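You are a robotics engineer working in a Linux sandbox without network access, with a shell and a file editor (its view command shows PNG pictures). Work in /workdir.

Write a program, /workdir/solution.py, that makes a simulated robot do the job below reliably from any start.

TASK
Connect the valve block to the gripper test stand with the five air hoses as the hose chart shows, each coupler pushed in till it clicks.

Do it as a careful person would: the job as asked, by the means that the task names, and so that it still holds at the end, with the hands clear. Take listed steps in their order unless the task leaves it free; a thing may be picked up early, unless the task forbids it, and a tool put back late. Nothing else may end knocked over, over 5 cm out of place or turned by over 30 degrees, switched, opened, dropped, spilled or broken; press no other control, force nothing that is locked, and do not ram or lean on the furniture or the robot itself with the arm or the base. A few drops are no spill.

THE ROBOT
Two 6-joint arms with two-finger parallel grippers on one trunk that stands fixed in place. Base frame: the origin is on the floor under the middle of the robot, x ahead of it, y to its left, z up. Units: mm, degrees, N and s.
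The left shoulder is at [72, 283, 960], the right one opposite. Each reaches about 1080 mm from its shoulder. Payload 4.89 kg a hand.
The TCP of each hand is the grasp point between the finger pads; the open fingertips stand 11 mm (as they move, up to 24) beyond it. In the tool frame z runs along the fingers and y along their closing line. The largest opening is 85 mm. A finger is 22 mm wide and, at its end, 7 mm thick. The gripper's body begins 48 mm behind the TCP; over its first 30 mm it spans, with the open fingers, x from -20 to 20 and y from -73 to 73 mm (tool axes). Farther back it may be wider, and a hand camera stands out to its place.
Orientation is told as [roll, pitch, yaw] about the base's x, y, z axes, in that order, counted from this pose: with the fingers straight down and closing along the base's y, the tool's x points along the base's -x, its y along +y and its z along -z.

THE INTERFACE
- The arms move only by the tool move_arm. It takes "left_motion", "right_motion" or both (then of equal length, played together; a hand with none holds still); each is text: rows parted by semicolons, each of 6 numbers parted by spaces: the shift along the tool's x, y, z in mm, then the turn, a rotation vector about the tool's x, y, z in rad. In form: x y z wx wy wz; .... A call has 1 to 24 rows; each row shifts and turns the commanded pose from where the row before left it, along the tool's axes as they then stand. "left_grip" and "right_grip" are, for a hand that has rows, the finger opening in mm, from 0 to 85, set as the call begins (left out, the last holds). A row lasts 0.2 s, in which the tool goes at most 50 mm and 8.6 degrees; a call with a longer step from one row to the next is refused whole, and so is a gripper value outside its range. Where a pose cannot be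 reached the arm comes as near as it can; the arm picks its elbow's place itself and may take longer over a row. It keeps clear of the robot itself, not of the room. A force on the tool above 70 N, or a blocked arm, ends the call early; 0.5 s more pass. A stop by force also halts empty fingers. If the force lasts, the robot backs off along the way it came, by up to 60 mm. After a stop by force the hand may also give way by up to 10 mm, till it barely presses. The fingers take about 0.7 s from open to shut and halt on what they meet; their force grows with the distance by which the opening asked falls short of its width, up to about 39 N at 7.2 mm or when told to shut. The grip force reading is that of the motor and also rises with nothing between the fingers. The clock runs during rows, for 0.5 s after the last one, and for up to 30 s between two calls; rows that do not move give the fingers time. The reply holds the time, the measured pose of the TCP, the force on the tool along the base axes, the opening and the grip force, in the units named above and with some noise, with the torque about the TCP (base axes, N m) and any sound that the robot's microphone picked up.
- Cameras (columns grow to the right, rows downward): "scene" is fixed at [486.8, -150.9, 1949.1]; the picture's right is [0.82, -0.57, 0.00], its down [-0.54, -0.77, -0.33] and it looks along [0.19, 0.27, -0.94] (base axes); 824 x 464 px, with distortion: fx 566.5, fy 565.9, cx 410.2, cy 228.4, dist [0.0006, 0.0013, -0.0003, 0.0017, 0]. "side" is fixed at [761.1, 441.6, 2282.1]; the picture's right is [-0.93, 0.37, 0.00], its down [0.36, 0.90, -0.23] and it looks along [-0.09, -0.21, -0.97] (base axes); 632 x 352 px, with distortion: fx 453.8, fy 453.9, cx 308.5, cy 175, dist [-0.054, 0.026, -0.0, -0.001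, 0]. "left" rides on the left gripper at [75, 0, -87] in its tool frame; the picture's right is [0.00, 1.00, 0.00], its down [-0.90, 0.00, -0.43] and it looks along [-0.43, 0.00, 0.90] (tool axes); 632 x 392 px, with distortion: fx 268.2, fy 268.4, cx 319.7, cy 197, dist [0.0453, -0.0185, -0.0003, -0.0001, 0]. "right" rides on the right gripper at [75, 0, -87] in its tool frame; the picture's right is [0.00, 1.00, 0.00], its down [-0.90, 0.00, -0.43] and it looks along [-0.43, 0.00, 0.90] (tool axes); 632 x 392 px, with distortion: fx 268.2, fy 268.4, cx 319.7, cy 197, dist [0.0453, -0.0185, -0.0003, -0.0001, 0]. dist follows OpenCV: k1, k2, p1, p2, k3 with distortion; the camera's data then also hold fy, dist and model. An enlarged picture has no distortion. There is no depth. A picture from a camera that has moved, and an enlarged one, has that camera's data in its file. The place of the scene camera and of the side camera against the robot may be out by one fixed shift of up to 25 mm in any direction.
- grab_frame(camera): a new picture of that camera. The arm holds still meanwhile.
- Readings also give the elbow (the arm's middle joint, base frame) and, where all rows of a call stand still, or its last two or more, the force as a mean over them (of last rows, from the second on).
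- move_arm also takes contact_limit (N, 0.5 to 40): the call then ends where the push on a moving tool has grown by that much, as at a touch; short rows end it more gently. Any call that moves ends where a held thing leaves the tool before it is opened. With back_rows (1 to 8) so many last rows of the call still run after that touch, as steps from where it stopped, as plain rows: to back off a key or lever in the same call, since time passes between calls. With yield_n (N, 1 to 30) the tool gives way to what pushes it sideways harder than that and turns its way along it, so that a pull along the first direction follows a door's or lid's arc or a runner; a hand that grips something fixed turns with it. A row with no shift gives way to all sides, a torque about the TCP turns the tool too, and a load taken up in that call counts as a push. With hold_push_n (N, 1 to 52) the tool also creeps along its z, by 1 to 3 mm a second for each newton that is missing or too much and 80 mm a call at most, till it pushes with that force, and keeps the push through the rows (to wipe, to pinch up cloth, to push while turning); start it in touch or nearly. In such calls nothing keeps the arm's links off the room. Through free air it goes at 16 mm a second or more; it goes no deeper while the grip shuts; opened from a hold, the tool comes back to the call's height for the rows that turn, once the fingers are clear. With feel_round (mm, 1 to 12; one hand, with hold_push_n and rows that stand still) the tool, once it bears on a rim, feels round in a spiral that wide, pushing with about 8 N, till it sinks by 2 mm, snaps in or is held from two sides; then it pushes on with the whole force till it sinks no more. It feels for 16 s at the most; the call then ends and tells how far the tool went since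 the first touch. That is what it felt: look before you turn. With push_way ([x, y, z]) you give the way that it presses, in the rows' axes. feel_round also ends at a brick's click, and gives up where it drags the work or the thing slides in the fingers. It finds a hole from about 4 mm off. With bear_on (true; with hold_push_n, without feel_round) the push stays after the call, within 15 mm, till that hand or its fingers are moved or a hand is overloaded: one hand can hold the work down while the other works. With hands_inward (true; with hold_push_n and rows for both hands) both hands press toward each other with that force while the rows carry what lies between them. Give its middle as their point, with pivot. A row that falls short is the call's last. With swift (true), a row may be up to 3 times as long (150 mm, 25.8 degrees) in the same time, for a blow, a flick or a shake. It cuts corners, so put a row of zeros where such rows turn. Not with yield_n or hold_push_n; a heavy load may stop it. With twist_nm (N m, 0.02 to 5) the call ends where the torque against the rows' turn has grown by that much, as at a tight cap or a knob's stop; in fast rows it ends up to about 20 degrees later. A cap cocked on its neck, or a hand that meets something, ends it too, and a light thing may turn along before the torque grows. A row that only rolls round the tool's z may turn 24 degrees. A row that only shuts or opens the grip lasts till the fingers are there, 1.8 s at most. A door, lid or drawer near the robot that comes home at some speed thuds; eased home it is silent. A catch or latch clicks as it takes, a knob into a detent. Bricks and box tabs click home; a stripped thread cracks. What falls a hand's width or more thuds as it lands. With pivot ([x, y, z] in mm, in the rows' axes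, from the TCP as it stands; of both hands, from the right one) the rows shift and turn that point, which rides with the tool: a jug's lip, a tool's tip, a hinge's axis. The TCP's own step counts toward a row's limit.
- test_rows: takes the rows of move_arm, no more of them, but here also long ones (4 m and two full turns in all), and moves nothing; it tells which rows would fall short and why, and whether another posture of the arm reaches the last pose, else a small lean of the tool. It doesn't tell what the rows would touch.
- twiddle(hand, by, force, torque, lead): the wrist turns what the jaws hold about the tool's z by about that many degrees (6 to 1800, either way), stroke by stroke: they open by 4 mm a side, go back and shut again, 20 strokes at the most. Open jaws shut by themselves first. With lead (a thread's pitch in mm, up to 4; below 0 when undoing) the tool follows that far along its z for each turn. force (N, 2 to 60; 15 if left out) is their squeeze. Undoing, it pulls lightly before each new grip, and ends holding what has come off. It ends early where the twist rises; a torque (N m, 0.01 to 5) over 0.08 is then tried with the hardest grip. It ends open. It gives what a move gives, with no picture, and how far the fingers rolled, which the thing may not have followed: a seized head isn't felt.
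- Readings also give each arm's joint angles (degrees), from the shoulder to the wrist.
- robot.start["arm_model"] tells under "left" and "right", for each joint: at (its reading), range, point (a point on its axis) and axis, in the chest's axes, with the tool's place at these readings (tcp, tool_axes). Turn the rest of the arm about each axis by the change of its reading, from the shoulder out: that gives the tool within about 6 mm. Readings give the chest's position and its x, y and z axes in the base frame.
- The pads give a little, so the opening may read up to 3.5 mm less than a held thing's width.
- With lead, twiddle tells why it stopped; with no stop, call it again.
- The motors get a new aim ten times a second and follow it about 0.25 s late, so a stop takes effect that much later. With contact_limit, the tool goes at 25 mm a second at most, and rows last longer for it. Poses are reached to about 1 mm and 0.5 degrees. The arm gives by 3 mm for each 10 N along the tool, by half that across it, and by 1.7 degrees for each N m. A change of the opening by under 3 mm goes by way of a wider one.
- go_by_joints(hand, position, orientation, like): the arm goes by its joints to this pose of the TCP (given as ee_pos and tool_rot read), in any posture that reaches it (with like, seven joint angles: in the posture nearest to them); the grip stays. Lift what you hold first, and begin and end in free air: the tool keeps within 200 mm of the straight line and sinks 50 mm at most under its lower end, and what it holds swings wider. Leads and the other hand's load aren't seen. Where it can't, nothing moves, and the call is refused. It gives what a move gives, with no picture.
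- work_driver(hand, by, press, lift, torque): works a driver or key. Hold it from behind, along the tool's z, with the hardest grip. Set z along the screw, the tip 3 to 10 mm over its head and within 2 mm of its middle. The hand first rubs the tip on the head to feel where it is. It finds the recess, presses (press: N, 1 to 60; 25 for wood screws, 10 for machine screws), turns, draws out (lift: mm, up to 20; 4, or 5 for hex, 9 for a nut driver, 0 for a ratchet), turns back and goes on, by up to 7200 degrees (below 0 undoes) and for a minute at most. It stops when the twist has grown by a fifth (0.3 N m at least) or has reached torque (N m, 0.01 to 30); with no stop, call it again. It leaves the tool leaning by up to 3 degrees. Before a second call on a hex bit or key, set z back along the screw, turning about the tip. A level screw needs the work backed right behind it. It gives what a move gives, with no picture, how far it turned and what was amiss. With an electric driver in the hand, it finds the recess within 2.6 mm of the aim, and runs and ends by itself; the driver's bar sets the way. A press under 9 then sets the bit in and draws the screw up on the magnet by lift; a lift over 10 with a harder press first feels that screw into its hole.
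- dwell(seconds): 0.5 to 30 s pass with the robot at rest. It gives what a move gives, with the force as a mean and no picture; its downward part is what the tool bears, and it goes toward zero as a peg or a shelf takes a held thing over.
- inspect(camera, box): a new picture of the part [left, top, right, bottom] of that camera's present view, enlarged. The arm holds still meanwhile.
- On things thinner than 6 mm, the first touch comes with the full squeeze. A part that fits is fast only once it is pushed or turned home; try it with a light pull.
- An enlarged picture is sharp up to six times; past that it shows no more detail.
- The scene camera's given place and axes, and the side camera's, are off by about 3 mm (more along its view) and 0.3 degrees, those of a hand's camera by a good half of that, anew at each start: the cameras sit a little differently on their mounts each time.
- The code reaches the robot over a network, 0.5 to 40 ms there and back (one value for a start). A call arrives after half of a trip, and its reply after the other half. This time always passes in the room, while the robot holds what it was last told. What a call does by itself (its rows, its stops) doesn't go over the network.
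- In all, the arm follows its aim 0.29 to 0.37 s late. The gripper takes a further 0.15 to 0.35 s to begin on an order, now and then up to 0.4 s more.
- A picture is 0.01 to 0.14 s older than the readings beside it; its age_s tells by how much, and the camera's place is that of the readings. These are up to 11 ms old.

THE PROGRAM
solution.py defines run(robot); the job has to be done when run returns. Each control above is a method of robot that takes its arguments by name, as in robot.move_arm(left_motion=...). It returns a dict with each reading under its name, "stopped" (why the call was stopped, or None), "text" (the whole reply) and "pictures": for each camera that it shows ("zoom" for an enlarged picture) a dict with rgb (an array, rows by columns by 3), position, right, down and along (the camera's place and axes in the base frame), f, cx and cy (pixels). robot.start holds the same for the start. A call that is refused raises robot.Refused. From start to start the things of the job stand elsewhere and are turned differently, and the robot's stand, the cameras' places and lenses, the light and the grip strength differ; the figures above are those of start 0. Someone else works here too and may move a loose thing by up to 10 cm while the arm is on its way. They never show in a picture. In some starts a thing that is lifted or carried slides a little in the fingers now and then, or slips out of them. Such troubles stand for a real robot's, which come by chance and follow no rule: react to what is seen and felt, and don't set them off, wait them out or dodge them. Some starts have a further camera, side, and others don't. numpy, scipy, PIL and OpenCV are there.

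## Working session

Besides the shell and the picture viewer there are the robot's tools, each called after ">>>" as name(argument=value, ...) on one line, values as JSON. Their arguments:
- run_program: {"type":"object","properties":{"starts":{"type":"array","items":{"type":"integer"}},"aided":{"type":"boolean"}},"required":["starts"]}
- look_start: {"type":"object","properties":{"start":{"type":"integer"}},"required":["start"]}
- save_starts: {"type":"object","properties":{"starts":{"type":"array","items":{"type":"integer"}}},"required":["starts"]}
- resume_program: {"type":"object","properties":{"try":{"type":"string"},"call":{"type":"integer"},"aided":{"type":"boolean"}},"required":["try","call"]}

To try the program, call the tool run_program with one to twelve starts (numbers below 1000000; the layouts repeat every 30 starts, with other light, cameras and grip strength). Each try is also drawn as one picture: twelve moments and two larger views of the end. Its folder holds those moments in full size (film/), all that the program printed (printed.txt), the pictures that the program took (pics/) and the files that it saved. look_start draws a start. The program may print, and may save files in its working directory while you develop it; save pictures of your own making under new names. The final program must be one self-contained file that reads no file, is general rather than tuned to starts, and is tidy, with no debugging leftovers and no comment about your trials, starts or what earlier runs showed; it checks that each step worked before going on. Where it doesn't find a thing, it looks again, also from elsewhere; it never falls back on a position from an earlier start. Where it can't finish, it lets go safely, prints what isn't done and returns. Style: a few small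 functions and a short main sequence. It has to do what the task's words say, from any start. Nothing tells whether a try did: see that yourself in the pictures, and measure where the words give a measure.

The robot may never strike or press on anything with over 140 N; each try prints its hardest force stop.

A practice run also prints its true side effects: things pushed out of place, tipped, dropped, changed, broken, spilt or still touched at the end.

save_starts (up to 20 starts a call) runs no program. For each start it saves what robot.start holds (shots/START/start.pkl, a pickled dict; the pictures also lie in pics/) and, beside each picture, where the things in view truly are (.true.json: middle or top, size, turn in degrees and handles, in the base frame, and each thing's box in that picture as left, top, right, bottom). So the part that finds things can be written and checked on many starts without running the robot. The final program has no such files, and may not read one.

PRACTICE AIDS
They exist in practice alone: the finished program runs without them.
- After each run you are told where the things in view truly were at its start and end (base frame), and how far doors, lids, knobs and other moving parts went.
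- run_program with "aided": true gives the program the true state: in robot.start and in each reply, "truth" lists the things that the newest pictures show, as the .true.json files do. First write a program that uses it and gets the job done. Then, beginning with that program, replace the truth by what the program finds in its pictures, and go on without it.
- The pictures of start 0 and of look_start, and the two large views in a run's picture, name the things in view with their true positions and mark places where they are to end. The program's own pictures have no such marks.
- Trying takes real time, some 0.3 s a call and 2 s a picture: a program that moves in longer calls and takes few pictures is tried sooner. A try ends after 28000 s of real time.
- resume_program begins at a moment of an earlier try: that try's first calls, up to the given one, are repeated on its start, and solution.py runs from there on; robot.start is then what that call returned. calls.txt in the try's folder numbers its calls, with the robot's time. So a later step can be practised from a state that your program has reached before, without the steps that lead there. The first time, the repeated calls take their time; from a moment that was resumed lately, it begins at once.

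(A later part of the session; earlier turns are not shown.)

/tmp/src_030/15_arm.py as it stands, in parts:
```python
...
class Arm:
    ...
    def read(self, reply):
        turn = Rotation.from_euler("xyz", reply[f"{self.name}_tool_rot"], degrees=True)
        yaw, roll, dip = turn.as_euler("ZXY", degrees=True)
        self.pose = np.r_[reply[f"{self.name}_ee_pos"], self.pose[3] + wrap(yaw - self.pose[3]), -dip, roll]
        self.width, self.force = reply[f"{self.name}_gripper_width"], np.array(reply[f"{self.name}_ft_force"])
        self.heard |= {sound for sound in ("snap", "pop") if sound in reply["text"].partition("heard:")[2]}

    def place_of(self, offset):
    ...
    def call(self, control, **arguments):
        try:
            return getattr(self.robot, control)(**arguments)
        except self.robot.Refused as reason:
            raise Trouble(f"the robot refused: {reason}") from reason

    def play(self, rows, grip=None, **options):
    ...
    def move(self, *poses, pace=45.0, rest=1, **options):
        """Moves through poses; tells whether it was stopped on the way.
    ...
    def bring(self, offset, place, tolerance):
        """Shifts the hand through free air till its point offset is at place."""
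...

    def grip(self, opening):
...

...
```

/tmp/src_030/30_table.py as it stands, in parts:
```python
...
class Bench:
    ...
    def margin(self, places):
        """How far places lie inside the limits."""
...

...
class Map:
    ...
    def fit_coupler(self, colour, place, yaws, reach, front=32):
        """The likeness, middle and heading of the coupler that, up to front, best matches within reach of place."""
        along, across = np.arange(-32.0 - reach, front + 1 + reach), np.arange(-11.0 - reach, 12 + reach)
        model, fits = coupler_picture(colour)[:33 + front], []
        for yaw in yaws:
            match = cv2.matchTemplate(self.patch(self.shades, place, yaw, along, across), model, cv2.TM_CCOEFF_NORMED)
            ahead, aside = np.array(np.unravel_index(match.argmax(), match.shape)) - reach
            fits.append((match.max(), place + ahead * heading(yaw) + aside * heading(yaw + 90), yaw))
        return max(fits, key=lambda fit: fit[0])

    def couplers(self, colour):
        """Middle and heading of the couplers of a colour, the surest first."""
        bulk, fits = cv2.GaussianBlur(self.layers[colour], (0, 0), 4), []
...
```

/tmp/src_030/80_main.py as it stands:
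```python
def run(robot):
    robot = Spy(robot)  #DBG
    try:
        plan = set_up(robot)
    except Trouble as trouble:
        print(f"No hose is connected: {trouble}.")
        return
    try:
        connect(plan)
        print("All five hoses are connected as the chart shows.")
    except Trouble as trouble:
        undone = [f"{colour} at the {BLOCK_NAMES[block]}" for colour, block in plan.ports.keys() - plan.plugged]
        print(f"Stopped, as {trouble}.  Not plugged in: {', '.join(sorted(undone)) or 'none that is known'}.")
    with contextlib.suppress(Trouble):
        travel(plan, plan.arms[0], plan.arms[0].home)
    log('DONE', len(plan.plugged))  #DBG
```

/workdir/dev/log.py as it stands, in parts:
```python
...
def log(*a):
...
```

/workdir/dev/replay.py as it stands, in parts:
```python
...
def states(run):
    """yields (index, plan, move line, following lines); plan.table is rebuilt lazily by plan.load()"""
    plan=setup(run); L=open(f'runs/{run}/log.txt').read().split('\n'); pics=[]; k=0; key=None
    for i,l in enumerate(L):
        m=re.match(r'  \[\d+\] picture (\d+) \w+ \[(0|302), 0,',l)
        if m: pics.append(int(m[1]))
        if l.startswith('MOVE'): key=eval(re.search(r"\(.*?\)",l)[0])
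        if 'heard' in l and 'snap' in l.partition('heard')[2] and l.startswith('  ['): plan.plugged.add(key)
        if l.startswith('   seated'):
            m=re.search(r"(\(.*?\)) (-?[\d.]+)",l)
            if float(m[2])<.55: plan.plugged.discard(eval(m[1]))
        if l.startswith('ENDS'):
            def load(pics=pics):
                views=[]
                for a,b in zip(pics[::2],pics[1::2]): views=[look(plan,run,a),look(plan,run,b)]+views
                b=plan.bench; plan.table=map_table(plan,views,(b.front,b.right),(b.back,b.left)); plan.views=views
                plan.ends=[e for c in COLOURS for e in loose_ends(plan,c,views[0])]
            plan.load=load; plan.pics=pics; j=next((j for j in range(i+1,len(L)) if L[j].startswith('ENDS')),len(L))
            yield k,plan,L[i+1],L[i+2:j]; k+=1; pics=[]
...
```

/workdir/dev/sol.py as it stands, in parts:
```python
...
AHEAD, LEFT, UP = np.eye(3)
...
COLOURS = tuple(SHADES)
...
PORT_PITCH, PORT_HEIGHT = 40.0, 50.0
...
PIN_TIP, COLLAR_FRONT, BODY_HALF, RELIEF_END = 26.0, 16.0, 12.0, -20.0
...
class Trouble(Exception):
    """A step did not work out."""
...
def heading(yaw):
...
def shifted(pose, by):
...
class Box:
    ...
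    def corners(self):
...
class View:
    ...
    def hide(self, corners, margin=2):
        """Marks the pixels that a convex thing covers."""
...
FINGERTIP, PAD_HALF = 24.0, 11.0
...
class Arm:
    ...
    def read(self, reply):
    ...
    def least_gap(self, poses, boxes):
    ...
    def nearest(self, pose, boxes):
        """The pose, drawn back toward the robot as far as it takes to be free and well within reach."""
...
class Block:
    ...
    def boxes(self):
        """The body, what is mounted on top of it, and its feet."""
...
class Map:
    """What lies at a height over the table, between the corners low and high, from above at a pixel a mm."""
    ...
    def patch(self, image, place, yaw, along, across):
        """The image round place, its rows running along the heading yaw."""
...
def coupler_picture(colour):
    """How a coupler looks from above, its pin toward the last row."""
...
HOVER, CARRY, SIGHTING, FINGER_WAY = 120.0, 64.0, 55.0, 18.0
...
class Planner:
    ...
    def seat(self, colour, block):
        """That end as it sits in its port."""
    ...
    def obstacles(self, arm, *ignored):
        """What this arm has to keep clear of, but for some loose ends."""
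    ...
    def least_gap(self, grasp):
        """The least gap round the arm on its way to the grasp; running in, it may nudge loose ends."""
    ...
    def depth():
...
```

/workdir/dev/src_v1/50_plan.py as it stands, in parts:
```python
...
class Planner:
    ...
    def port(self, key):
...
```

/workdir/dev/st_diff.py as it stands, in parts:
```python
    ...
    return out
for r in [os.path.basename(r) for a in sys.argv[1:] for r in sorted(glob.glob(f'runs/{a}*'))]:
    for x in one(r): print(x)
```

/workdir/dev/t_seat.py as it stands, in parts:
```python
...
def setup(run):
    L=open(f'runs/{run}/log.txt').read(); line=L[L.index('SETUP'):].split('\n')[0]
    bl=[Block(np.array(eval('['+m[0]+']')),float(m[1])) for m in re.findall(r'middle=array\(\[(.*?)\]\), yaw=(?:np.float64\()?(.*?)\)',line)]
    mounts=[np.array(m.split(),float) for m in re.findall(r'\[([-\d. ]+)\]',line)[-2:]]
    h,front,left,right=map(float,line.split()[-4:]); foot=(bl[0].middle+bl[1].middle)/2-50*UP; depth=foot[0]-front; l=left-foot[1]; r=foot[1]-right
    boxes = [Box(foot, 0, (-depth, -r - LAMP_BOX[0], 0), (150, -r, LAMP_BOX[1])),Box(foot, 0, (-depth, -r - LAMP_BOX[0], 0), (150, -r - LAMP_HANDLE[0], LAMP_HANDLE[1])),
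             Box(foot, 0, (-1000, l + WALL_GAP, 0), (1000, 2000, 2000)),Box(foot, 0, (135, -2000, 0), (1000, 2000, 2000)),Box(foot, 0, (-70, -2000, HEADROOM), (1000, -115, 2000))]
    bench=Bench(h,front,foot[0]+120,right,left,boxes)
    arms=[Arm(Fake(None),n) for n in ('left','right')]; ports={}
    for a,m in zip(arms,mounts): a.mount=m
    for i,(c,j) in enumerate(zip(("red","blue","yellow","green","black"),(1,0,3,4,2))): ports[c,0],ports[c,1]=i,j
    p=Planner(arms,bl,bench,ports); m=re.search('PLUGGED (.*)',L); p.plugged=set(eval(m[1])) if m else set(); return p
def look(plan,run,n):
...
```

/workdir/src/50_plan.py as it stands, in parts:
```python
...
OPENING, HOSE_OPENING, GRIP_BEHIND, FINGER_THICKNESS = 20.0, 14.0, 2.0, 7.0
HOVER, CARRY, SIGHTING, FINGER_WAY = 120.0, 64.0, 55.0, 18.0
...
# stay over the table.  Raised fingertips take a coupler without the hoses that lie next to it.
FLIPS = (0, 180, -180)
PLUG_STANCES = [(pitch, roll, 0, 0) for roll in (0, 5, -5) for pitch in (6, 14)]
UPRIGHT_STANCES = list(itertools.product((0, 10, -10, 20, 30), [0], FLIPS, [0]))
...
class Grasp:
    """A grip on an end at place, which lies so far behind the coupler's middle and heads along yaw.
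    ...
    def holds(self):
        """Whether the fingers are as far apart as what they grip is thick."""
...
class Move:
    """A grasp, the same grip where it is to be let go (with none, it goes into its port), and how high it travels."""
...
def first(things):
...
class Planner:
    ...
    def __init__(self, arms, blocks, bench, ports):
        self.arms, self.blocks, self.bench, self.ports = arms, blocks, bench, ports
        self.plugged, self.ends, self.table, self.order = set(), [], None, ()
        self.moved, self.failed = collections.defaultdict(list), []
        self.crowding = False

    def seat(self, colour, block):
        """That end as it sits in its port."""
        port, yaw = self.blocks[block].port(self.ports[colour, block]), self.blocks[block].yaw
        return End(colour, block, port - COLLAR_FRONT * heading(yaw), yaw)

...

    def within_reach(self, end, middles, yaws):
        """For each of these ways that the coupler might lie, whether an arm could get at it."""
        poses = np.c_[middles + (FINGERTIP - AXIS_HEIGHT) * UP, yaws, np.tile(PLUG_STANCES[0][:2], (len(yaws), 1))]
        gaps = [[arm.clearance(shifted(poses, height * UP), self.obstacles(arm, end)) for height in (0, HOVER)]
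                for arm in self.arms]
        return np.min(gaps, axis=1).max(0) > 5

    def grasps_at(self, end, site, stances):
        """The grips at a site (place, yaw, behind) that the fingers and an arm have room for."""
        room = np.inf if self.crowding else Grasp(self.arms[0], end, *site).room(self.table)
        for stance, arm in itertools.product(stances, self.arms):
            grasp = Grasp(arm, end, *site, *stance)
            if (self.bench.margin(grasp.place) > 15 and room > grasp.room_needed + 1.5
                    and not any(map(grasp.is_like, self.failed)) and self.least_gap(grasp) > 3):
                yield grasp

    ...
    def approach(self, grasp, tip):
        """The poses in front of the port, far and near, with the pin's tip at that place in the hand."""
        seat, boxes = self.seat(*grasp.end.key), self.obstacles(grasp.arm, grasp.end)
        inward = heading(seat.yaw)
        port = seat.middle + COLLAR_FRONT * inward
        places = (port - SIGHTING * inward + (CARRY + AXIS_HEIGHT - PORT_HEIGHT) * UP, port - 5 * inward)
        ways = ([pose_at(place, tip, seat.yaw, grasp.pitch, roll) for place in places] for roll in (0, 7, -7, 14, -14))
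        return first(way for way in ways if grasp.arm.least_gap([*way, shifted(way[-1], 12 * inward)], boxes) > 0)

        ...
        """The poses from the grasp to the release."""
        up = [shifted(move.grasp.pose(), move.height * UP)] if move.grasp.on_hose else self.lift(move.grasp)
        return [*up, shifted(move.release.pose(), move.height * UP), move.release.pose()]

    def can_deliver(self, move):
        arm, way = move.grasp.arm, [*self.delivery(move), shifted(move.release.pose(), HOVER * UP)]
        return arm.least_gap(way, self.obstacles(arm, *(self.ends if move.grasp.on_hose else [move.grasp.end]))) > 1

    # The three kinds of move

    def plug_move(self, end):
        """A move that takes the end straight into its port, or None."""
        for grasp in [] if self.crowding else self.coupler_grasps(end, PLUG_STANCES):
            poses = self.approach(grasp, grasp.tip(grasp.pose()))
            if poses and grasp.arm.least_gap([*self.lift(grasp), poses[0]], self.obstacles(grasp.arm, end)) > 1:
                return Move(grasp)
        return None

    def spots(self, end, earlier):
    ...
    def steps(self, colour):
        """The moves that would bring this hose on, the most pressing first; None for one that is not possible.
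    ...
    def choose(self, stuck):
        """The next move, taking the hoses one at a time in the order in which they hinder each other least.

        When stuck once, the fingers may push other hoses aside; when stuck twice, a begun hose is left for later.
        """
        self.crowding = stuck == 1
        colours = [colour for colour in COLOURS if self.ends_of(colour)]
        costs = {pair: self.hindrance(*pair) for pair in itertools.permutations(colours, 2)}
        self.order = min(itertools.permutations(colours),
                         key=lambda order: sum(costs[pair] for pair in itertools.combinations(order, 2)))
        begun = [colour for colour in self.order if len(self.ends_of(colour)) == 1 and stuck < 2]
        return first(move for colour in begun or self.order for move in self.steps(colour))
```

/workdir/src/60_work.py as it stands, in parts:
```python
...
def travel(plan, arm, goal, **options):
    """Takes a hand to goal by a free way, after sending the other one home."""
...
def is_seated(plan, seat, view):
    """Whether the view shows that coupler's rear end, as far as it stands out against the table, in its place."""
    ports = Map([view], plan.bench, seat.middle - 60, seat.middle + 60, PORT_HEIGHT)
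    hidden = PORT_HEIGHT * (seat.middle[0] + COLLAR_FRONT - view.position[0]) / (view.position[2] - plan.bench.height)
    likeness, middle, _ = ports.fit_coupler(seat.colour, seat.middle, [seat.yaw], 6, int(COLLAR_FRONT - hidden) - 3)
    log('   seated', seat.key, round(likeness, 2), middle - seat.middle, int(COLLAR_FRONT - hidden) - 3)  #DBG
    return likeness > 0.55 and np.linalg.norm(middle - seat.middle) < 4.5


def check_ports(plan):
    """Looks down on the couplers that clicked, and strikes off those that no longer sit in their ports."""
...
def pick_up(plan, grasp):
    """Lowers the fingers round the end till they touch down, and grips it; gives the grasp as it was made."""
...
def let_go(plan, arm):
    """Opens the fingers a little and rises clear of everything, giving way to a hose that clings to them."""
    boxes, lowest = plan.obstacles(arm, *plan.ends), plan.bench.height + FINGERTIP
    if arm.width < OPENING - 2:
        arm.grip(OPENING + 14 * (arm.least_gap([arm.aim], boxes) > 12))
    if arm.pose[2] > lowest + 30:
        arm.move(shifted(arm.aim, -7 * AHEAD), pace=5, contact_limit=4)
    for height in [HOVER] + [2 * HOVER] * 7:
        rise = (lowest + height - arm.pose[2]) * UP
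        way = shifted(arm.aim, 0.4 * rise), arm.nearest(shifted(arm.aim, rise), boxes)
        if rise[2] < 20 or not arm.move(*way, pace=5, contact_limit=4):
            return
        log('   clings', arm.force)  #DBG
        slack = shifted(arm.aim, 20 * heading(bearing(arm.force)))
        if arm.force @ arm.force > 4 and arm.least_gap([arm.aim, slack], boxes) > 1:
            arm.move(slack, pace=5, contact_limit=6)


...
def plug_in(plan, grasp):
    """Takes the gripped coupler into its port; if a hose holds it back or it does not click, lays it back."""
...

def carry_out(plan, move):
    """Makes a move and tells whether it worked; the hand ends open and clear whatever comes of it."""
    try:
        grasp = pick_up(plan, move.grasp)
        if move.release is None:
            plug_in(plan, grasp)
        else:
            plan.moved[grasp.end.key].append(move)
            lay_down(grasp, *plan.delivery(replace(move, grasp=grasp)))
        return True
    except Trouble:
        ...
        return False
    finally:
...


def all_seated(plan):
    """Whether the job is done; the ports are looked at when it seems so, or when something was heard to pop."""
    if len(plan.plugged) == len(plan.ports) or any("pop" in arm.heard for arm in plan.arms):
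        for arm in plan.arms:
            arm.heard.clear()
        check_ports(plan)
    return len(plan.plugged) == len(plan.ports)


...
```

View /workdir/v/fit.png

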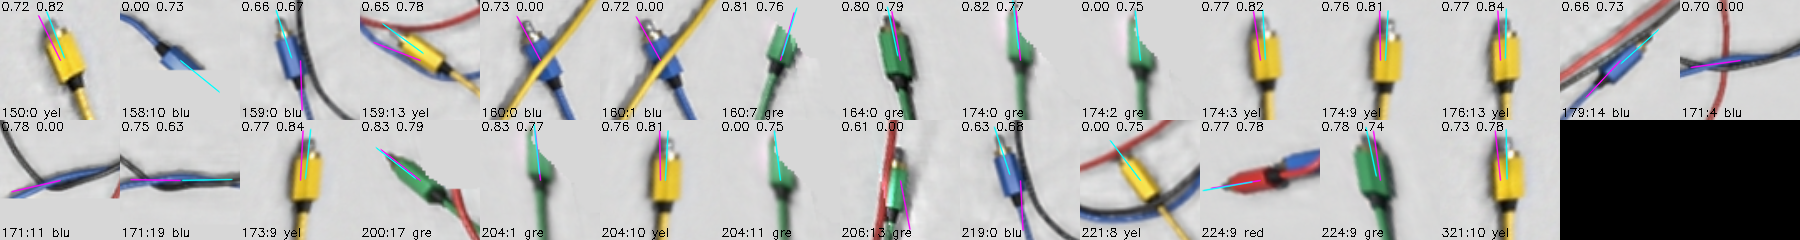

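```bash
cd /workdir && python dev/pk.py 3 640 031_start429:34,35,36,39,74,75
```

```text
(no output)
```

View /workdir/v/x.png

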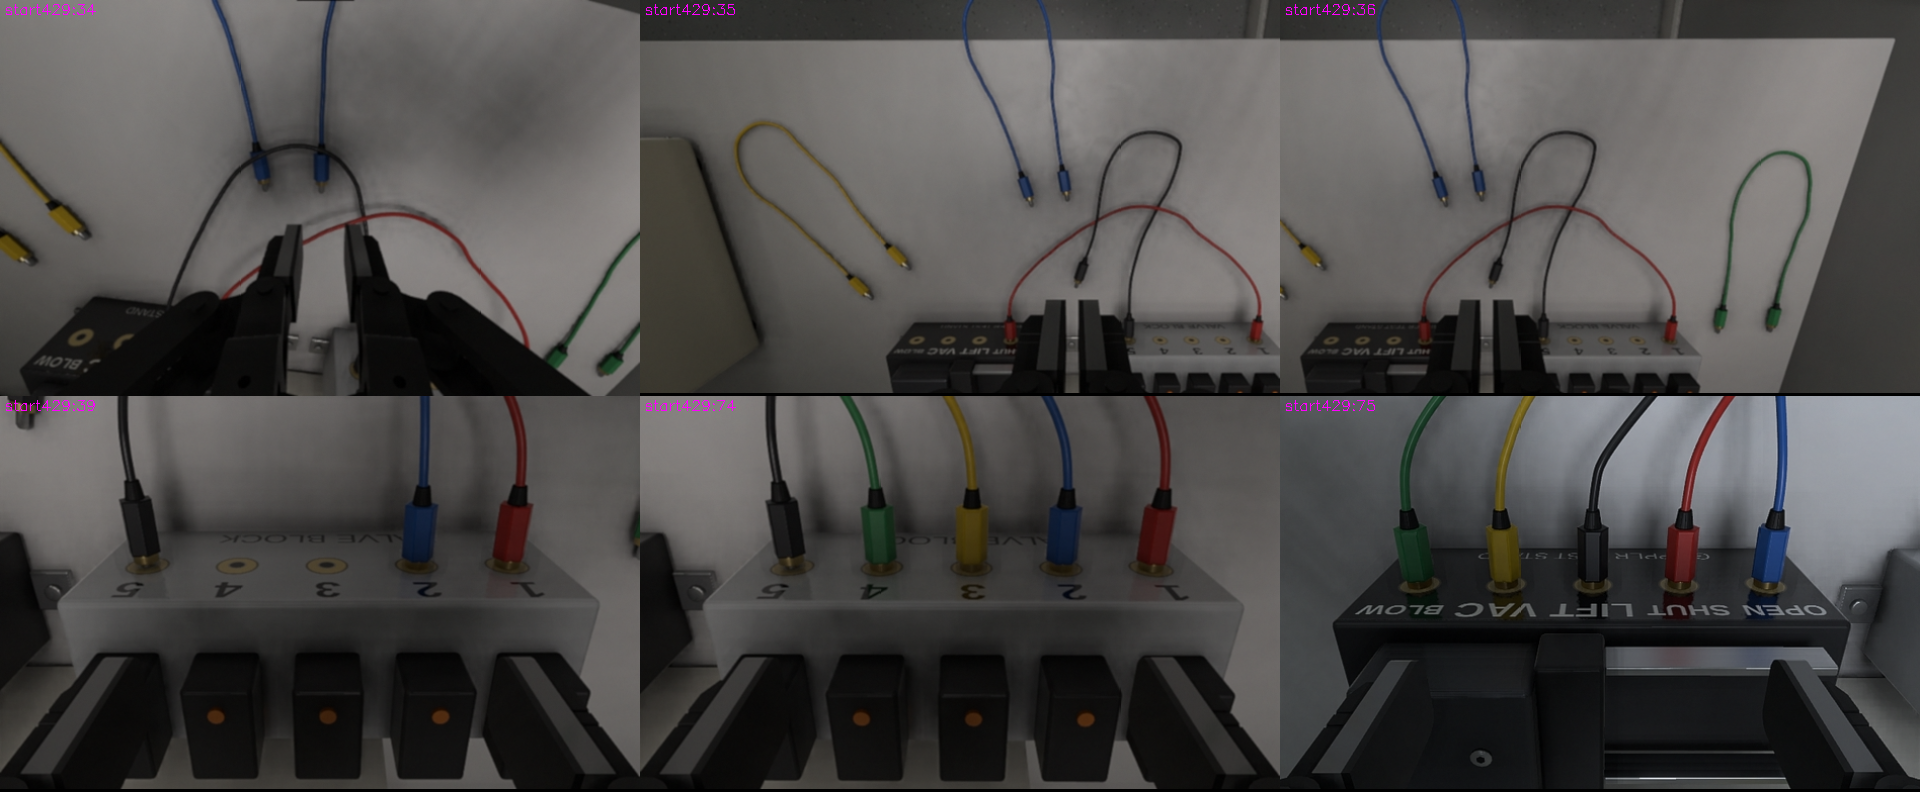

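```bash
cd /workdir && cat dev/t_seat.py | head -40; cat > dev/st_depth.py <<'E'
import sys,glob,os,re,pickle; sys.path.insert(0,'dev')
from replay import *
from multiprocessing import Pool
def make(lam):
    def fit_coupler(self, colour, place, yaws, reach, front=32):
        along, across = np.arange(-32.0 - reach, front + 1 + reach), np.arange(-11.0 - reach, 12 + reach)
        mix = (np.eye(3) - (colour != 'black') * (1 - lam) / 3).astype(np.float32)
        model, fits = coupler_picture(colour)[:33 + front] @ mix, []
        for yaw in yaws:
            match = cv2.matchTemplate(self.patch(self.shades, place, yaw, along, across) @ mix, model, cv2.TM_CCOEFF_NORMED)
            ahead, aside = np.array(ndimage.center_of_mass(np.maximum(match - match.max() + 0.03, 0))) - reach
            fits.append((match.max(), place + ahead * heading(yaw) + aside * heading(yaw + 90), yaw))
        return max(fits, key=lambda fit: fit[0])
    return fit_coupler
def one(run):
    L=open(f'runs/{run}/log.txt').read().split('\n'); plan=setup(run); out=[]; pic=None; views={}
    for l in L:
        m=re.match(r'  \[\d+\] picture (\d+)',l)
        if m: pic=int(m[1])
        if l.startswith('   seated'):
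            key=eval(re.search(r"\(.*?\)",l)[0]); seat=plan.seat(*key)
            if pic not in views: views[pic]=look(plan,run,pic); views[pic].hide(plan.blocks[key[1]].boxes()[0].corners())
            view=views[pic]; r=[]
            ports = Map([view], plan.bench, seat.middle - 60, seat.middle + 60, PORT_HEIGHT)
            hidden = PORT_HEIGHT * (seat.middle[0] + COLLAR_FRONT - view.position[0]) / (view.position[2] - plan.bench.height)
            for lam in (1,0.4):
                lk,mid,_=make(lam)(ports,seat.colour, seat.middle, [seat.yaw], 6, int(COLLAR_FRONT - hidden) - 3)
                r+=[lk,*(mid-seat.middle)[:2]]
            out.append((run,pic,key,*r))
    return out
runs=[os.path.basename(r) for a in sys.argv[1:] for r in sorted(glob.glob(f'runs/{a}*'))]
with Pool(2) as p: D=sum(p.map(one,runs,1),[])
pickle.dump(D,open('/tmp/depth.pk','wb'))
for j,name in((3,'lam 1'),(6,'lam .4')):
    print(name)
    for c in COLOURS:
        A=np.array([d[j:j+3] for d in D if d[2][0]==c and d[3]>.5]); print(' ',c,len(A),'like',np.percentile(A[:,0],[0,2,50]).round(2).tolist(),'x',np.percentile(A[:,1],[0,2,16,50,84,100]).round(2).tolist(),'y',np.percentile(A[:,2],[0,50,100]).round(1).tolist())
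for d in sorted(D,key=lambda d:d[4])[:16]+[d for d in D if d[3]<.66]: print(d[:3],np.round(d[3:],2).tolist())
E
time python dev/st_depth.py 022 023 024 029 030 031
```

```text
import sys,re; sys.path.insert(0,'dev')
from t_map import *
import sol
sol.log=lambda *a:print(*a)
def setup(run):
    L=open(f'runs/{run}/log.txt').read(); line=L[L.index('SETUP'):].split('\n')[0]
    bl=[Block(np.array(eval('['+m[0]+']')),float(m[1])) for m in re.findall(r'middle=array\(\[(.*?)\]\), yaw=(?:np.float64\()?(.*?)\)',line)]
    mounts=[np.array(m.split(),float) for m in re.findall(r'\[([-\d. ]+)\]',line)[-2:]]
    h,front,left,right=map(float,line.split()[-4:]); foot=(bl[0].middle+bl[1].middle)/2-50*UP; depth=foot[0]-front; l=left-foot[1]; r=foot[1]-right
    boxes = [Box(foot, 0, (-depth, -r - LAMP_BOX[0], 0), (150, -r, LAMP_BOX[1])),Box(foot, 0, (-depth, -r - LAMP_BOX[0], 0), (150, -r - LAMP_HANDLE[0], LAMP_HANDLE[1])),
             Box(foot, 0, (-1000, l + WALL_GAP, 0), (1000, 2000, 2000)),Box(foot, 0, (135, -2000, 0), (1000, 2000, 2000)),Box(foot, 0, (-70, -2000, HEADROOM), (1000, -115, 2000))]
    bench=Bench(h,front,foot[0]+120,right,left,boxes)
    arms=[Arm(Fake(None),n) for n in ('left','right')]; ports={}
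    for a,m in zip(arms,mounts): a.mount=m
    for i,(c,j) in enumerate(zip(("red","blue","yellow","green","black"),(1,0,3,4,2))): ports[c,0],ports[c,1]=i,j
    p=Planner(arms,bl,bench,ports); m=re.search('PLUGGED (.*)',L); p.plugged=set(eval(m[1])) if m else set(); return p
def look(plan,run,n):
    d=pk.load(run,n); a=plan.arms[d['side']=='right']; a.robot=Fake(d)
    a.read({a.name+'_ee_pos':d['ee'],a.name+'_tool_rot':d['rot'],a.name+'_gripper_width':d['width'],'text':'',a.name+'_ft_force':[0,0,0]}); return a.look()
if __name__=='__main__':
  for spec in sys.argv[1:]:
    run,ns=spec.split(':'); plan=setup(run)
    for n in ns.split(','):
        b=int(n[0]=='s'); v=look(plan,run,int(n[1:])); v.hide(plan.blocks[b].boxes()[0].corners())
        print(n,[is_seated(plan,plan.seat(c,b),v) for c in COLOURS])
lam 1
  red 145 like [0.78, 0.83, 0.9] x [-2.23, -0.8, -0.19, 0.34, 0.63, 0.73] y [-2.0, -0.0, 3.0]
  yellow 140 like [0.82, 0.84, 0.87] x [-0.4, -0.19, 0.45, 0.68, 1.0, 1.59] y [-0.9, 0.0, 1.9]
  green 140 like [0.71, 0.72, 0.83] x [-1.82, -0.72, -0.38, -0.02, 0.34, 0.88] y [-1.0, 0.0, 3.0]
  blue 144 like [0.57, 0.79, 0.87] x [-0.87, -0.66, -0.29, 0.15, 0.51, 1.89] y [-3.0, -0.0, 1.8]
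  black 144 like [0.75, 0.77, 0.9] x [-4.2, -2.88, -1.69, -0.44, -0.08, 0.5] y [-2.0, 0.0, 3.2]
lam .4
  red 145 like [0.77, 0.85, 0.91] x [-1.96, -0.41, 0.0, 0.59, 0.79, 1.0] y [-2.0, -0.0, 3.0]
  yellow 140 like [0.83, 0.84, 0.89] x [-0.46, -0.05, 0.22, 0.61, 1.0, 1.27] y [-1.0, 0.0, 2.0]
  green 140 like [0.74, 0.76, 0.84] x [-1.42, -0.45, -0.14, 0.23, 0.61, 1.1] y [-1.0, 0.0, 3.0]
  blue 144 like [0.68, 0.81, 0.88] x [-0.44, -0.33, -0.02, 0.38, 0.68, 1.5] y [-3.0, -0.0, 2.0]
  black 144 like [0.75, 0.77, 0.9] x [-4.2, -2.88, -1.69, -0.44, -0.08, 0.5] y [-2.0, 0.0, 3.2]
('030_start292', 90, ('black', 1)) [0.77, -4.2, 1.08, 0.77, -4.2, 1.08]
('031_start425', 69, ('black', 1)) [0.81, -3.2, 0.0, 0.81, -3.2, 0.0]
('023_start162', 69, ('black', 1)) [0.8, -3.06, -0.0, 0.8, -3.06, -0.0]
('030_start262', 119, ('black', 1)) [0.8, -2.85, 1.01, 0.8, -2.85, 1.01]
('029_start232', 59, ('black', 1)) [0.83, -2.76, 0.0, 0.83, -2.76, 0.0]
('022_start172', 90, ('black', 1)) [0.81, -2.58, 1.0, 0.81, -2.58, 1.0]
('024_start200', 102, ('black', 1)) [0.78, -2.49, 2.01, 0.78, -2.49, 2.01]
('022_start159', 84, ('black', 1)) [0.77, -2.43, 0.85, 0.77, -2.43, 0.85]
('022_start174', 93, ('black', 1)) [0.78, -2.42, -0.0, 0.78, -2.42, -0.0]
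('031_start429', 39, ('black', 0)) [0.92, -2.34, -0.49, 0.92, -2.34, -0.49]
('024_start177', 72, ('black', 1)) [0.8, -2.27, 0.61, 0.8, -2.27, 0.61]
('029_start232', 110, ('red', 1)) [0.84, -2.23, 1.0, 0.86, -1.96, 1.0]
('022_start158', 95, ('black', 1)) [0.79, -2.21, -0.0, 0.79, -2.21, -0.0]
('022_start170', 81, ('black', 1)) [0.8, -2.2, 0.0, 0.8, -2.2, 0.0]
('031_start429', 74, ('black', 0)) [0.94, -2.19, -0.0, 0.94, -2.19, -0.0]
('022_start176', 106, ('black', 1)) [0.82, -2.13, 0.04, 0.82, -2.13, 0.04]
('029_start232', 58, ('red', 0)) [0.24, 3.54, -5.66, 0.19, 3.51, -5.64]
('030_start230', 46, ('blue', 0)) [0.57, -0.44, -0.33, 0.68, 0.09, -0.49]
('030_start230', 47, ('black', 1)) [0.38, 1.24, 4.14, 0.38, 1.24, 4.14]
('031_start429', 40, ('black', 1)) [0.38, 1.05, 2.25, 0.38, 1.05, 2.25]
real	0m14.485s
user	0m19.097s
sys	0m1.593s
```

```bash
cd /workdir && cat dev/mkresume.py; cat mk.sh build.sh; cat > dev/st_rise.py <<'E'
# clearance on a rise to twice HOVER from every logged release
import sys,glob,os,re; sys.path.insert(0,'dev')
from replay import *
out=[]
for run in [os.path.basename(r) for a in sys.argv[1:] for r in sorted(glob.glob(f'runs/{a}*'))]:
    plan=setup(run); L=open(f'runs/{run}/log.txt').read().split('\n'); last=None
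    for l in L:
        if l.startswith('ENDS') and last:
            arm,pose=last; boxes=plan.obstacles(arm); lowest=plan.bench.height+FINGERTIP
            rise=(lowest+2*HOVER-pose[2])*UP; way=[pose,shifted(pose,.4*rise),arm.nearest(shifted(pose,rise),boxes)]
            out.append((round(arm.least_gap(way,boxes),1),round(arm.least_gap(way[:1],boxes),1),run,arm.name,pose.round().tolist(),(way[-1]-pose)[:3].round().tolist())); last=None
        m=re.match(r"  \[\d+\] t=\d+ (\w) rows=\d+ \{'contact_limit': 4\} (\[.*?\]) (\[.*?\])",l)
        if m:
            arm=plan.arms[m[1]=='r']; arm.pose=arm.home; arm.read({arm.name+'_ee_pos':eval(m[2]),arm.name+'_tool_rot':eval(m[3]),arm.name+'_gripper_width':20,'text':'',arm.name+'_ft_force':[0,0,0]}); last=arm,arm.pose
print(len(out),sum(o[5][0]<-1 for o in out))
for o in sorted(out)[:14]: print(o)
for o in sorted(out,key=lambda o:o[5][0])[:5]: print(o)
E
python dev/st_rise.py 022 023 024 029 030 031
```

```text
# mkresume.py run k -- prints a function resumed(robot) that rebuilds the plan as at survey k, and the call number
import sys; sys.path.insert(0,'dev')
from replay import *
run,K=sys.argv[1],int(sys.argv[2])
for k,plan,line,rest in states(run):
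    if k==K: break
L=open(f'runs/{run}/log.txt').read(); call=int(re.search(rf'\[(\d+)\] picture {plan.pics[0]} ',L)[1])-1
print(f'# resume {run} at call {call}',file=sys.stderr)
b=plan.bench; f=lambda a:f'np.array({np.array(a,float).round(4).tolist()})'
print(f'''
def set_up(robot):
    robot.start = dict(robot.start); robot.start['text'] = ''
    robot.start.setdefault('arm_model', {{n: {{'point': [p]}} for n, p in { {a.name:(a.base-[0,0,960]).tolist() for a in plan.arms} }.items()}})
    robot.start.setdefault('chest position', [0, 0, 960])
    arms = Arm(robot, 'left'), Arm(robot, 'right')
    arms[0].mount, arms[1].mount = {f(plan.arms[0].mount)}, {f(plan.arms[1].mount)}
    blocks = [{", ".join(f"Block({f(x.middle)}, {x.yaw})" for x in plan.blocks)}]
    bench = Bench({b.height}, {b.front}, {b.back}, {b.right}, {b.left}, [{", ".join(f"Box({f(x.origin)}, 0, {f(x.low)}, {f(x.high)})" for x in b.boxes)}])
    plan = Planner(arms, blocks, bench, {plan.ports}); plan.plugged = set({list(plan.plugged)})
    log('SETUP', blocks, arms[0].mount, arms[1].mount, plan.ports, bench.height, bench.front, bench.left, bench.right)
    log('PLUGGED', list(plan.plugged))
    return plan
''')
#!/bin/bash
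# development build: sources + logging + a main
cd /workdir; cat src/[0-8]*.py > dev/sol.py; cat src/[0-8]*.py dev/log.py "$@" > solution.py
#!/bin/bash
# final build: sources without the development lines
cd /workdir; cat src/[0-9]*.py | grep -v '#DBG$' > ${1:-solution.py}
python - ${1:-solution.py} <<'P'
import ast,sys,re,collections
s=open(sys.argv[1]).read(); t=ast.parse(s)
for i,l in enumerate(s.split('\n'),1):
    if len(l)>120 or l!=l.rstrip() or re.search(r'\blog\(|DBG|Spy',l.replace('np.log(','')): print('line',i,len(l),l)
words=collections.Counter(re.findall(r'\w+',s))
for n in ast.walk(t):
    names=[n.name] if isinstance(n,(ast.FunctionDef,ast.ClassDef)) else [n.id] if isinstance(n,ast.Name) else [n.attr] if isinstance(n,ast.Attribute) and isinstance(n.ctx,ast.Store) else [a.asname or a.name for a in n.names] if isinstance(n,(ast.Import,ast.ImportFrom)) else []
    for x in names:
        if words[x]==1 and not(isinstance(n,ast.Name) and isinstance(n.ctx,ast.Load)): print('unused',x)
top={n.name for n in t.body if isinstance(n,(ast.FunctionDef,ast.ClassDef))}
for f in ast.walk(t):
    if isinstance(f,ast.FunctionDef):
        st={n.id for n in ast.walk(f) if isinstance(n,ast.Name) and isinstance(n.ctx,ast.Store)}|{a.arg for a in f.args.args}
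        ld={n.id for n in ast.walk(f) if isinstance(n,ast.Name) and isinstance(n.ctx,ast.Load)}
        if st-ld-{'_','self'}: print('unused in',f.name,st-ld-{'_','self'})
        if st&top: print('shadows in',f.name,st&top)
print(s.count('\n'),'lines')
P
1186 270
(np.float64(-5.0), np.float64(-5.0), '024_start191', 'right', [526.0, 114.0, 1003.0, -174.0, -1.0, -0.0], [0.0, 0.0, 121.0])
(np.float64(-5.0), np.float64(-5.0), '029_start219', 'right', [535.0, 45.0, 1005.0, -177.0, -0.0, -0.0], [0.0, 0.0, 119.0])
(np.float64(-5.0), np.float64(-5.0), '030_start262', 'right', [692.0, 8.0, 1006.0, -176.0, 0.0, 0.0], [0.0, 0.0, 118.0])
(np.float64(-5.0), np.float64(-5.0), '030_start279', 'right', [529.0, 40.0, 1002.0, -176.0, -0.0, 0.0], [0.0, 0.0, 122.0])
(np.float64(-5.0), np.float64(-5.0), '030_start292', 'right', [691.0, 11.0, 1004.0, -177.0, -0.0, 0.0], [0.0, 0.0, 119.0])
(np.float64(-5.0), np.float64(8.9), '029_start321', 'left', [768.0, -102.0, 1004.0, 0.0, 6.0, 0.0], [-65.0, 0.0, 102.0])
(np.float64(-5.0), np.float64(8.9), '030_start225', 'left', [794.0, -98.0, 998.0, -0.0, 6.0, -7.0], [-60.0, 0.0, 108.0])
(np.float64(-5.0), np.float64(9.1), '031_start424', 'left', [818.0, -21.0, 1004.0, -0.0, 5.0, 0.0], [-60.0, 0.0, 102.0])
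(np.float64(-5.0), np.float64(9.4), '023_start162', 'left', [807.0, -101.0, 1000.0, 0.0, 14.0, 0.0], [-60.0, 0.0, 107.0])
(np.float64(-5.0), np.float64(9.7), '030_start411', 'left', [764.0, -101.0, 1002.0, -0.0, 5.0, 0.0], [-60.0, 0.0, 104.0])
(np.float64(-5.0), np.float64(9.8), '024_start204', 'left', [797.0, -60.0, 998.0, 0.0, 5.0, -0.0], [-60.0, 0.0, 108.0])
(np.float64(-5.0), np.float64(10.0), '023_start155', 'left', [816.0, -21.0, 1005.0, -0.0, 5.0, 0.0], [-55.0, 0.0, 102.0])
(np.float64(-5.0), np.float64(10.1), '023_start154', 'left', [806.0, -100.0, 1002.0, -0.0, 14.0, 0.0], [-60.0, 0.0, 105.0])
(np.float64(-5.0), np.float64(10.2), '029_start261', 'left', [764.0, -100.0, 1002.0, 0.0, 5.0, 0.0], [-60.0, 0.0, 104.0])
(np.float64(6.7), np.float64(6.7), '022_start165', 'left', [559.0, 363.0, 959.0, 178.0, -0.0, -0.0], [-80.0, 0.0, 141.0])
(np.float64(-5.0), np.float64(10.9), '024_start196', 'left', [735.0, -140.0, 993.0, -0.0, 5.0, 0.0], [-65.0, 0.0, 111.0])
(np.float64(-5.0), np.float64(8.9), '029_start321', 'left', [768.0, -102.0, 1004.0, 0.0, 6.0, 0.0], [-65.0, 0.0, 102.0])
(np.float64(-5.0), np.float64(12.6), '022_start150', 'left', [792.0, -61.0, 998.0, 0.0, 6.0, 0.0], [-60.0, 0.0, 109.0])
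(np.float64(-5.0), np.float64(11.6), '022_start158', 'left', [794.0, -60.0, 997.0, 0.0, 5.0, 0.0], [-60.0, 0.0, 110.0])
```

```bash
cd /workdir && cp -r src /tmp/src_031 && python - <<'E'
def sub(p,a,b):
    s=open(p).read(); assert s.count(a)==1,(p,a,s.count(a)); open(p,'w').write(s.replace(a,b))
# colour-weighted fit
sub('src/30_table.py','''        """The likeness, middle and heading of the coupler that, up to front, best matches within reach of place."""
        along, across = np.arange(-32.0 - reach, front + 1 + reach), np.arange(-11.0 - reach, 12 + reach)
        model, fits = coupler_picture(colour)[:33 + front], []
        for yaw in yaws:
            match = cv2.matchTemplate(self.patch(self.shades, place, yaw, along, across), model, cv2.TM_CCOEFF_NORMED)
''','''        """The likeness, middle and heading of the coupler that, up to front, best matches within reach of place.

        On a coloured coupler tint counts for more than darkness, or a black hose next to it would draw the match.
        """
        along, across = np.arange(-32.0 - reach, front + 1 + reach), np.arange(-11.0 - reach, 12 + reach)
        mix = np.float32(np.eye(3) - 0.2 * (colour != "black"))
        model, fits = coupler_picture(colour)[:33 + front] @ mix, []
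        for yaw in yaws:
            patch = self.patch(self.shades, place, yaw, along, across) @ mix
            match = cv2.matchTemplate(patch, model, cv2.TM_CCOEFF_NORMED)
''')
# sounds from every reply
sub('src/15_arm.py','''        self.heard |= {sound for sound in ("snap", "pop") if sound in reply["text"].partition("heard:")[2]}
''','')
sub('src/15_arm.py','''            return getattr(self.robot, control)(**arguments)
        except self.robot.Refused as reason:
            raise Trouble(f"the robot refused: {reason}") from reason
''','''            reply = getattr(self.robot, control)(**arguments)
        except self.robot.Refused as reason:
            raise Trouble(f"the robot refused: {reason}") from reason
        self.heard |= {sound for sound in ("snap", "pop") if sound in reply["text"].partition("heard:")[2]}
        return reply
''')
# planner
sub('src/50_plan.py','''FLIPS = (0, 180, -180)
''','''FLIPS, PORT_ROLLS = (0, 180, -180), (0, 7, -7, 14, -14)
''')
sub('src/50_plan.py','for roll in (0, 7, -7, 14, -14))','for roll in PORT_ROLLS)')
sub('src/50_plan.py','''        self.plugged, self.ends, self.table, self.order = set(), [], None, ()
''','''        self.plugged, self.doubtful = set(), set()
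        self.ends, self.table, self.order = [], None, ()
''')
sub('src/50_plan.py','''    def seat(self, colour, block):
''','''    def undone(self):
        """The ends that are not known to be latched in their ports."""
        return (self.ports.keys() - self.plugged) | self.doubtful

    def seat(self, colour, block):
''')
sub('src/50_plan.py','''    # The three kinds of move

''','''    # The kinds of move

    def press_move(self, seat, behind=9.0):
        """A move that pushes a coupler in again which hangs in its port, or None."""
        grasps = (Grasp(arm, seat, seat.middle - behind * heading(seat.yaw), seat.yaw, behind, 6, roll, raised=-5)
                  for roll in PORT_ROLLS for arm in self.arms)
        return first(Move(grasp) for grasp in grasps if self.is_possible(grasp, 0))

''')
sub('src/50_plan.py','''    def within_reach(self''','''    def is_possible(self, grasp, gap=3):
        return not any(map(grasp.is_like, self.failed)) and self.least_gap(grasp) > gap

    def within_reach(self''')
sub('src/50_plan.py','''            if (self.bench.margin(grasp.place) > 15 and room > grasp.room_needed + 1.5
                    and not any(map(grasp.is_like, self.failed)) and self.least_gap(grasp) > 3):
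''','''            if self.bench.margin(grasp.place) > 15 and room > grasp.room_needed + 1.5 and self.is_possible(grasp):
''')
sub('src/50_plan.py','''        return first(move for colour in begun or self.order for move in self.steps(colour))
''','''        return (first(self.press_move(self.seat(*key)) for key in sorted(self.doubtful))
                or first(move for colour in begun or self.order for move in self.steps(colour)))
''')
# work
sub('src/60_work.py','''    """Opens the fingers a little and rises clear of everything, giving way to a hose that clings to them."""''',
'''    """Opens the fingers a little and rises slowly out of the hoses' reach, giving way to one that clings to them."""''')
sub('src/60_work.py','''    for height in [HOVER] + [2 * HOVER] * 7:
        rise = (lowest + height - arm.pose[2]) * UP
        way = shifted(arm.aim, 0.4 * rise), arm.nearest(shifted(arm.aim, rise), boxes)
        if rise[2] < 20 or not arm.move(*way, pace=5, contact_limit=4):
''','''    for _ in range(8):
        rise = (lowest + 2 * HOVER - arm.pose[2]) * UP
        way = [arm.nearest(shifted(arm.aim, share * rise), boxes) for share in (0.5, 1)]
        if rise[2] < 20 or not arm.move(shifted(arm.aim, rise / 4), *way, pace=5, contact_limit=4):
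''')
sub('src/60_work.py','''def carry_out(plan, move):''','''def press_again(plan, grasp):
    """Grips a coupler in its port and pushes it home, harder than it takes to latch."""
    arm, pose = grasp.arm, grasp.pose()
    travel(plan, arm, shifted(pose, CARRY * UP), grip=OPENING, rest=2)
    arm.bring((0, 0, 0), pose[:3] + 30 * UP, 1.0)
    if arm.move(shifted(arm.aim, -30 * UP), pace=2.5, contact_limit=4):
        raise Trouble("the fingers met something")
    arm.grip(0)
    before = arm.pose; arm.heard.discard("snap")  #DBG
    if not grasp.holds() or not arm.move(shifted(arm.aim, 20 * heading(grasp.yaw)), pace=1.2, contact_limit=20):
        raise Trouble("the coupler was not found in its port")
    log('   pressed', before - pose, arm.pose - before, arm.heard)  #DBG
    plan.doubtful.remove(grasp.end.key)


def carry_out(plan, move):''')
sub('src/60_work.py','''        grasp = pick_up(plan, move.grasp)
        if move.release is None:
            plug_in(plan, grasp)
        else:
''','''        if move.grasp.end.key in plan.doubtful:
            press_again(plan, move.grasp)
        elif move.release is None:
            plug_in(plan, pick_up(plan, move.grasp))
        else:
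            grasp = pick_up(plan, move.grasp)
''')
sub('src/60_work.py','''    """Whether the job is done; the ports are looked at when it seems so, or when something was heard to pop."""
    if len(plan.plugged) == len(plan.ports) or any("pop" in arm.heard for arm in plan.arms):
        for arm in plan.arms:
            arm.heard.clear()
        check_ports(plan)
    return len(plan.plugged) == len(plan.ports)
''','''    """Whether the job is done; the ports are looked at when all seem filled, or when something was heard to pop.

    After a pop any coupler may be unlatched even though it still hangs in its port.
    """
    popped = any("pop" in arm.heard for arm in plan.arms)
    for arm in plan.arms:
        arm.heard.clear()
    if popped or len(plan.plugged) == len(plan.ports):
        check_ports(plan)
        plan.doubtful = set(plan.plugged) if popped else plan.doubtful & plan.plugged
    return not plan.undone()
''')
sub('src/60_work.py','''[seat.yaw], 6, int(COLLAR_FRONT - hidden) - 3)''','''[seat.yaw], 7, int(COLLAR_FRONT - hidden) - 3)''')
sub('src/60_work.py','''    return likeness > 0.55 and np.linalg.norm(middle - seat.middle) < 4.5''','''    return likeness > 0.55 and abs((middle - seat.middle) @ heading(seat.yaw + 90)) < 4.5''')
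sub('src/80_main.py','''for colour, block in plan.ports.keys() - plan.plugged]
        print(f"Stopped, as {trouble}.  Not plugged in: {', '.join(sorted(undone)) or 'none that is known'}.")''','''for colour, block in sorted(plan.undone())]
        print(f"Stopped, as {trouble}.  Not plugged home: {', '.join(undone) or 'none that is known'}.")''')
E
./build.sh /tmp/fin.py; ./mk.sh; grep -n "class Fake" -A8 dev/t_map.py
cat > /tmp/t1.py <<'E'
import sys,glob,os,re; sys.path.insert(0,'dev')
from replay import *
for run,ns in [('031_start429',(39,40)),('030_start230',(46,47)),('029_start232',(58,59))]:
    plan=setup(run); sol.log=lambda *a:print(a[1][0][:3],a[2],a[3][:2].round().tolist(),end='; ')
    for b,n in enumerate(ns):
        v=look(plan,run,n); v.hide(plan.blocks[b].boxes()[0].corners()); print([int(is_seated(plan,plan.seat(c,b),v)) for c in COLOURS])
seen=set()
for run in sorted(os.path.basename(r) for r in glob.glob('runs/02[234]_*')):
    if int(run[9:])%30 in seen: continue
    seen.add(int(run[9:])%30); plan=setup(run); plan.plugged=set(plan.ports); M=[plan.press_move(plan.seat(*k)) for k in sorted(plan.ports,key=lambda k:(k[1],plan.ports[k]))]
    print(run[4:],' '.join(f'{m.grasp.arm.name[0]}{m.grasp.roll}' if m else 'NONE' for m in M))
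E
python /tmp/t1.py
```

```text
1440 lines
5:class Fake:
6-    def __init__(s,d): s.d=d; s.start=pickle.load(open('shots/0/start.pkl','rb'))
7-    def grab_frame(s,camera): return {'pictures':{camera:s.d}}
8-def view(run,n):
9-    d=pk.load(run,n); a=Arm(Fake(d),d['side']); a.read({a.name+'_ee_pos':d['ee'],a.name+'_tool_rot':d['rot'],a.name+'_gripper_width':d['width'],a.name+'_ft_force':[0,0,0],'text':''}); return a.look()
10-def draw(m,extra=True):
11-    im=np.clip(m.shades*210,0,255); im[~m.seen]=(150,150,170); im=np.ascontiguousarray(im.astype(np.uint8))
12-    lab=np.full(im.shape,255.)
13-    for c in COLOURS: lab+=m.layers[c][...,None]*(np.array(SHADES[c])**2*255-255)Traceback (most recent call last):
  File "/tmp/t1.py", line 6, in <module>
    v=look(plan,run,n); v.hide(plan.blocks[b].boxes()[0].corners()); print([int(is_seated(plan,plan.seat(c,b),v)) for c in COLOURS])
  File "/workdir/dev/t_seat.py", line 19, in look
    a.read({a.name+'_ee_pos':d['ee'],a.name+'_tool_rot':d['rot'],a.name+'_gripper_width':d['width'],'text':'',a.name+'_ft_force':[0,0,0]}); return a.look()
                                                                                                                                                   ~~~~~~^^
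  File "/workdir/dev/sol.py", line 258, in look
    view = View(self.call("grab_frame", camera=self.name)["pictures"][self.name])
                ~~~~~~~~~^^^^^^^^^^^^^^^^^^^^^^^^^^^^^^^^
  File "/workdir/dev/sol.py", line 208, in call
    self.heard |= {sound for sound in ("snap", "pop") if sound in reply["text"].partition("heard:")[2]}
                                                                  ~~~~~^^^^^^^^
KeyError: 'text'
```

```bash
cd /workdir && sed -i "s/return {'pictures':{camera:s.d}}/return {'pictures':{camera:s.d},'text':''}/" dev/t_map.py && python - <<'E'
def sub(p,a,b):
    s=open(p).read(); assert s.count(a)==1,(p,a,s.count(a)); open(p,'w').write(s.replace(a,b))
sub('src/60_work.py','''    if popped or len(plan.plugged) == len(plan.ports):''','''    if popped or (plan.doubtful and plan.failed) or len(plan.plugged) == len(plan.ports):''')
sub('src/60_work.py','''the ports are looked at when all seem filled, or when something was heard to pop.''','''the ports are looked at when all seem filled, or when a coupler may have come out.''')
E
./mk.sh; python /tmp/t1.py
```

```text
red 0.91 [0.0, 0.0]; yel 0.08 [7.0, 5.0]; gre 0.21 [6.0, -3.0]; blu 0.87 [0.0, 0.0]; bla 0.92 [-2.0, -0.0]; [1, 0, 0, 1, 1]
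red 0.88 [1.0, -0.0]; yel 0.19 [7.0, 5.0]; gre 0.29 [1.0, 6.0]; blu 0.22 [5.0, -6.0]; bla 0.38 [1.0, 2.0]; [1, 0, 0, 0, 0]
red 0.89 [1.0, -0.0]; yel 0.1 [7.0, -7.0]; gre 0.19 [7.0, -2.0]; blu 0.68 [0.0, 0.0]; bla 0.9 [-1.0, 1.0]; [1, 0, 0, 1, 1]
red 0.88 [0.0, 1.0]; yel 0.18 [7.0, -3.0]; gre 0.3 [-7.0, 7.0]; blu 0.9 [0.0, 2.0]; bla 0.38 [1.0, 4.0]; [1, 0, 0, 1, 0]
red 0.19 [3.0, -6.0]; yel 0.12 [-7.0, 7.0]; gre 0.27 [-7.0, 2.0]; blu 0.24 [-1.0, -7.0]; bla 0.94 [0.0, 0.0]; [0, 0, 0, 0, 1]
red 0.86 [-2.0, 1.0]; yel 0.18 [7.0, 7.0]; gre 0.24 [7.0, 6.0]; blu 0.93 [-0.0, -1.0]; bla 0.83 [-2.0, 0.0]; [1, 0, 0, 1, 1]
start150 l0 l0 l0 l0 l0 l0 r0 r0 r0 r0
start158 l0 l0 l0 l0 l0 l0 r0 r0 r0 r0
start159 l0 l0 l0 l0 l0 l0 r0 r0 r0 r0
start160 l0 l0 l0 l0 l0 l0 l0 l0 r0 r0
start164 l0 l0 l0 l0 l0 l0 r0 r0 r0 r0
start165 l0 l0 l0 l0 l0 l0 r0 r0 r0 r0
start170 l0 l0 l0 l0 l0 l0 r0 r0 r0 r0
start172 l0 l0 l0 l0 l0 l0 r0 r0 r0 r0
start174 l0 l0 l0 l0 l0 l0 r0 r0 r0 r0
start175 l0 l0 l0 l0 l0 l0 l0 l0 r0 r0
start176 l0 l0 l0 l0 l0 l0 r0 r0 r0 r0
start179 l0 l0 l0 l0 l0 l0 l0 l0 l0 l0
start151 l0 l0 l0 l0 l0 l0 l0 l0 r0 r0
start152 l0 l0 l0 l0 l0 l0 l0 l0 l0 l0
start153 l0 l0 l0 l0 l0 l0 r0 r0 r0 r0
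start154 l0 l0 l0 l0 l0 l0 r0 r0 r0 r0
start155 l0 l0 l0 l0 l0 l0 r0 r0 r0 r0
start156 l0 l0 l0 l0 l0 l0 l0 l0 l0 l0
start157 l0 l0 l0 l0 l0 l0 l0 l0 l0 r0
start161 l0 l0 l0 l0 l0 l0 l0 l0 l0 r0
start162 l0 l0 l0 l0 l0 l0 r0 r0 r0 r0
start163 l0 l0 l0 l0 l0 l0 l0 l0 r0 r0
start166 l0 l0 l0 l0 l0 l0 l0 l0 r0 r0
start167 l0 l0 l0 l0 l0 l0 l0 l0 l0 l0
start168 l0 l0 l0 l0 l0 l0 l0 l0 l0 l0
start169 l0 l0 l0 l0 l0 l0 l0 l0 l0 l0
start171 l0 l0 l0 l0 l0 l0 l0 l0 r0 r0
start173 l0 l0 l0 l0 l0 l0 r0 r0 r0 r0
start177 l0 l0 l0 l0 l0 l0 r0 r0 r0 r0
start178 l0 l0 l0 l0 l0 l0 l0 l0 l0 r0
```

```bash
cd /workdir && python dev/mkresume.py 031_start429 5 > /tmp/res.py && sed -i "s/^    return plan/    arms[0].heard.add('pop')\n    return plan/" /tmp/res.py && echo "MOST_MOVES = 7" >> /tmp/res.py && ./mk.sh /tmp/res.py; sed -n 128,134p runs/031_start429/calls.txt | cut -c1-150
```

```text
128 238.9 s move_arm
129 240.2 s move_arm
130 243.2 s move_arm
131 245.9 s move_arm
132 248.2 s move_arm
133 248.2 s inspect
134 248.3 s inspect
# resume 031_start429 at call 132
```

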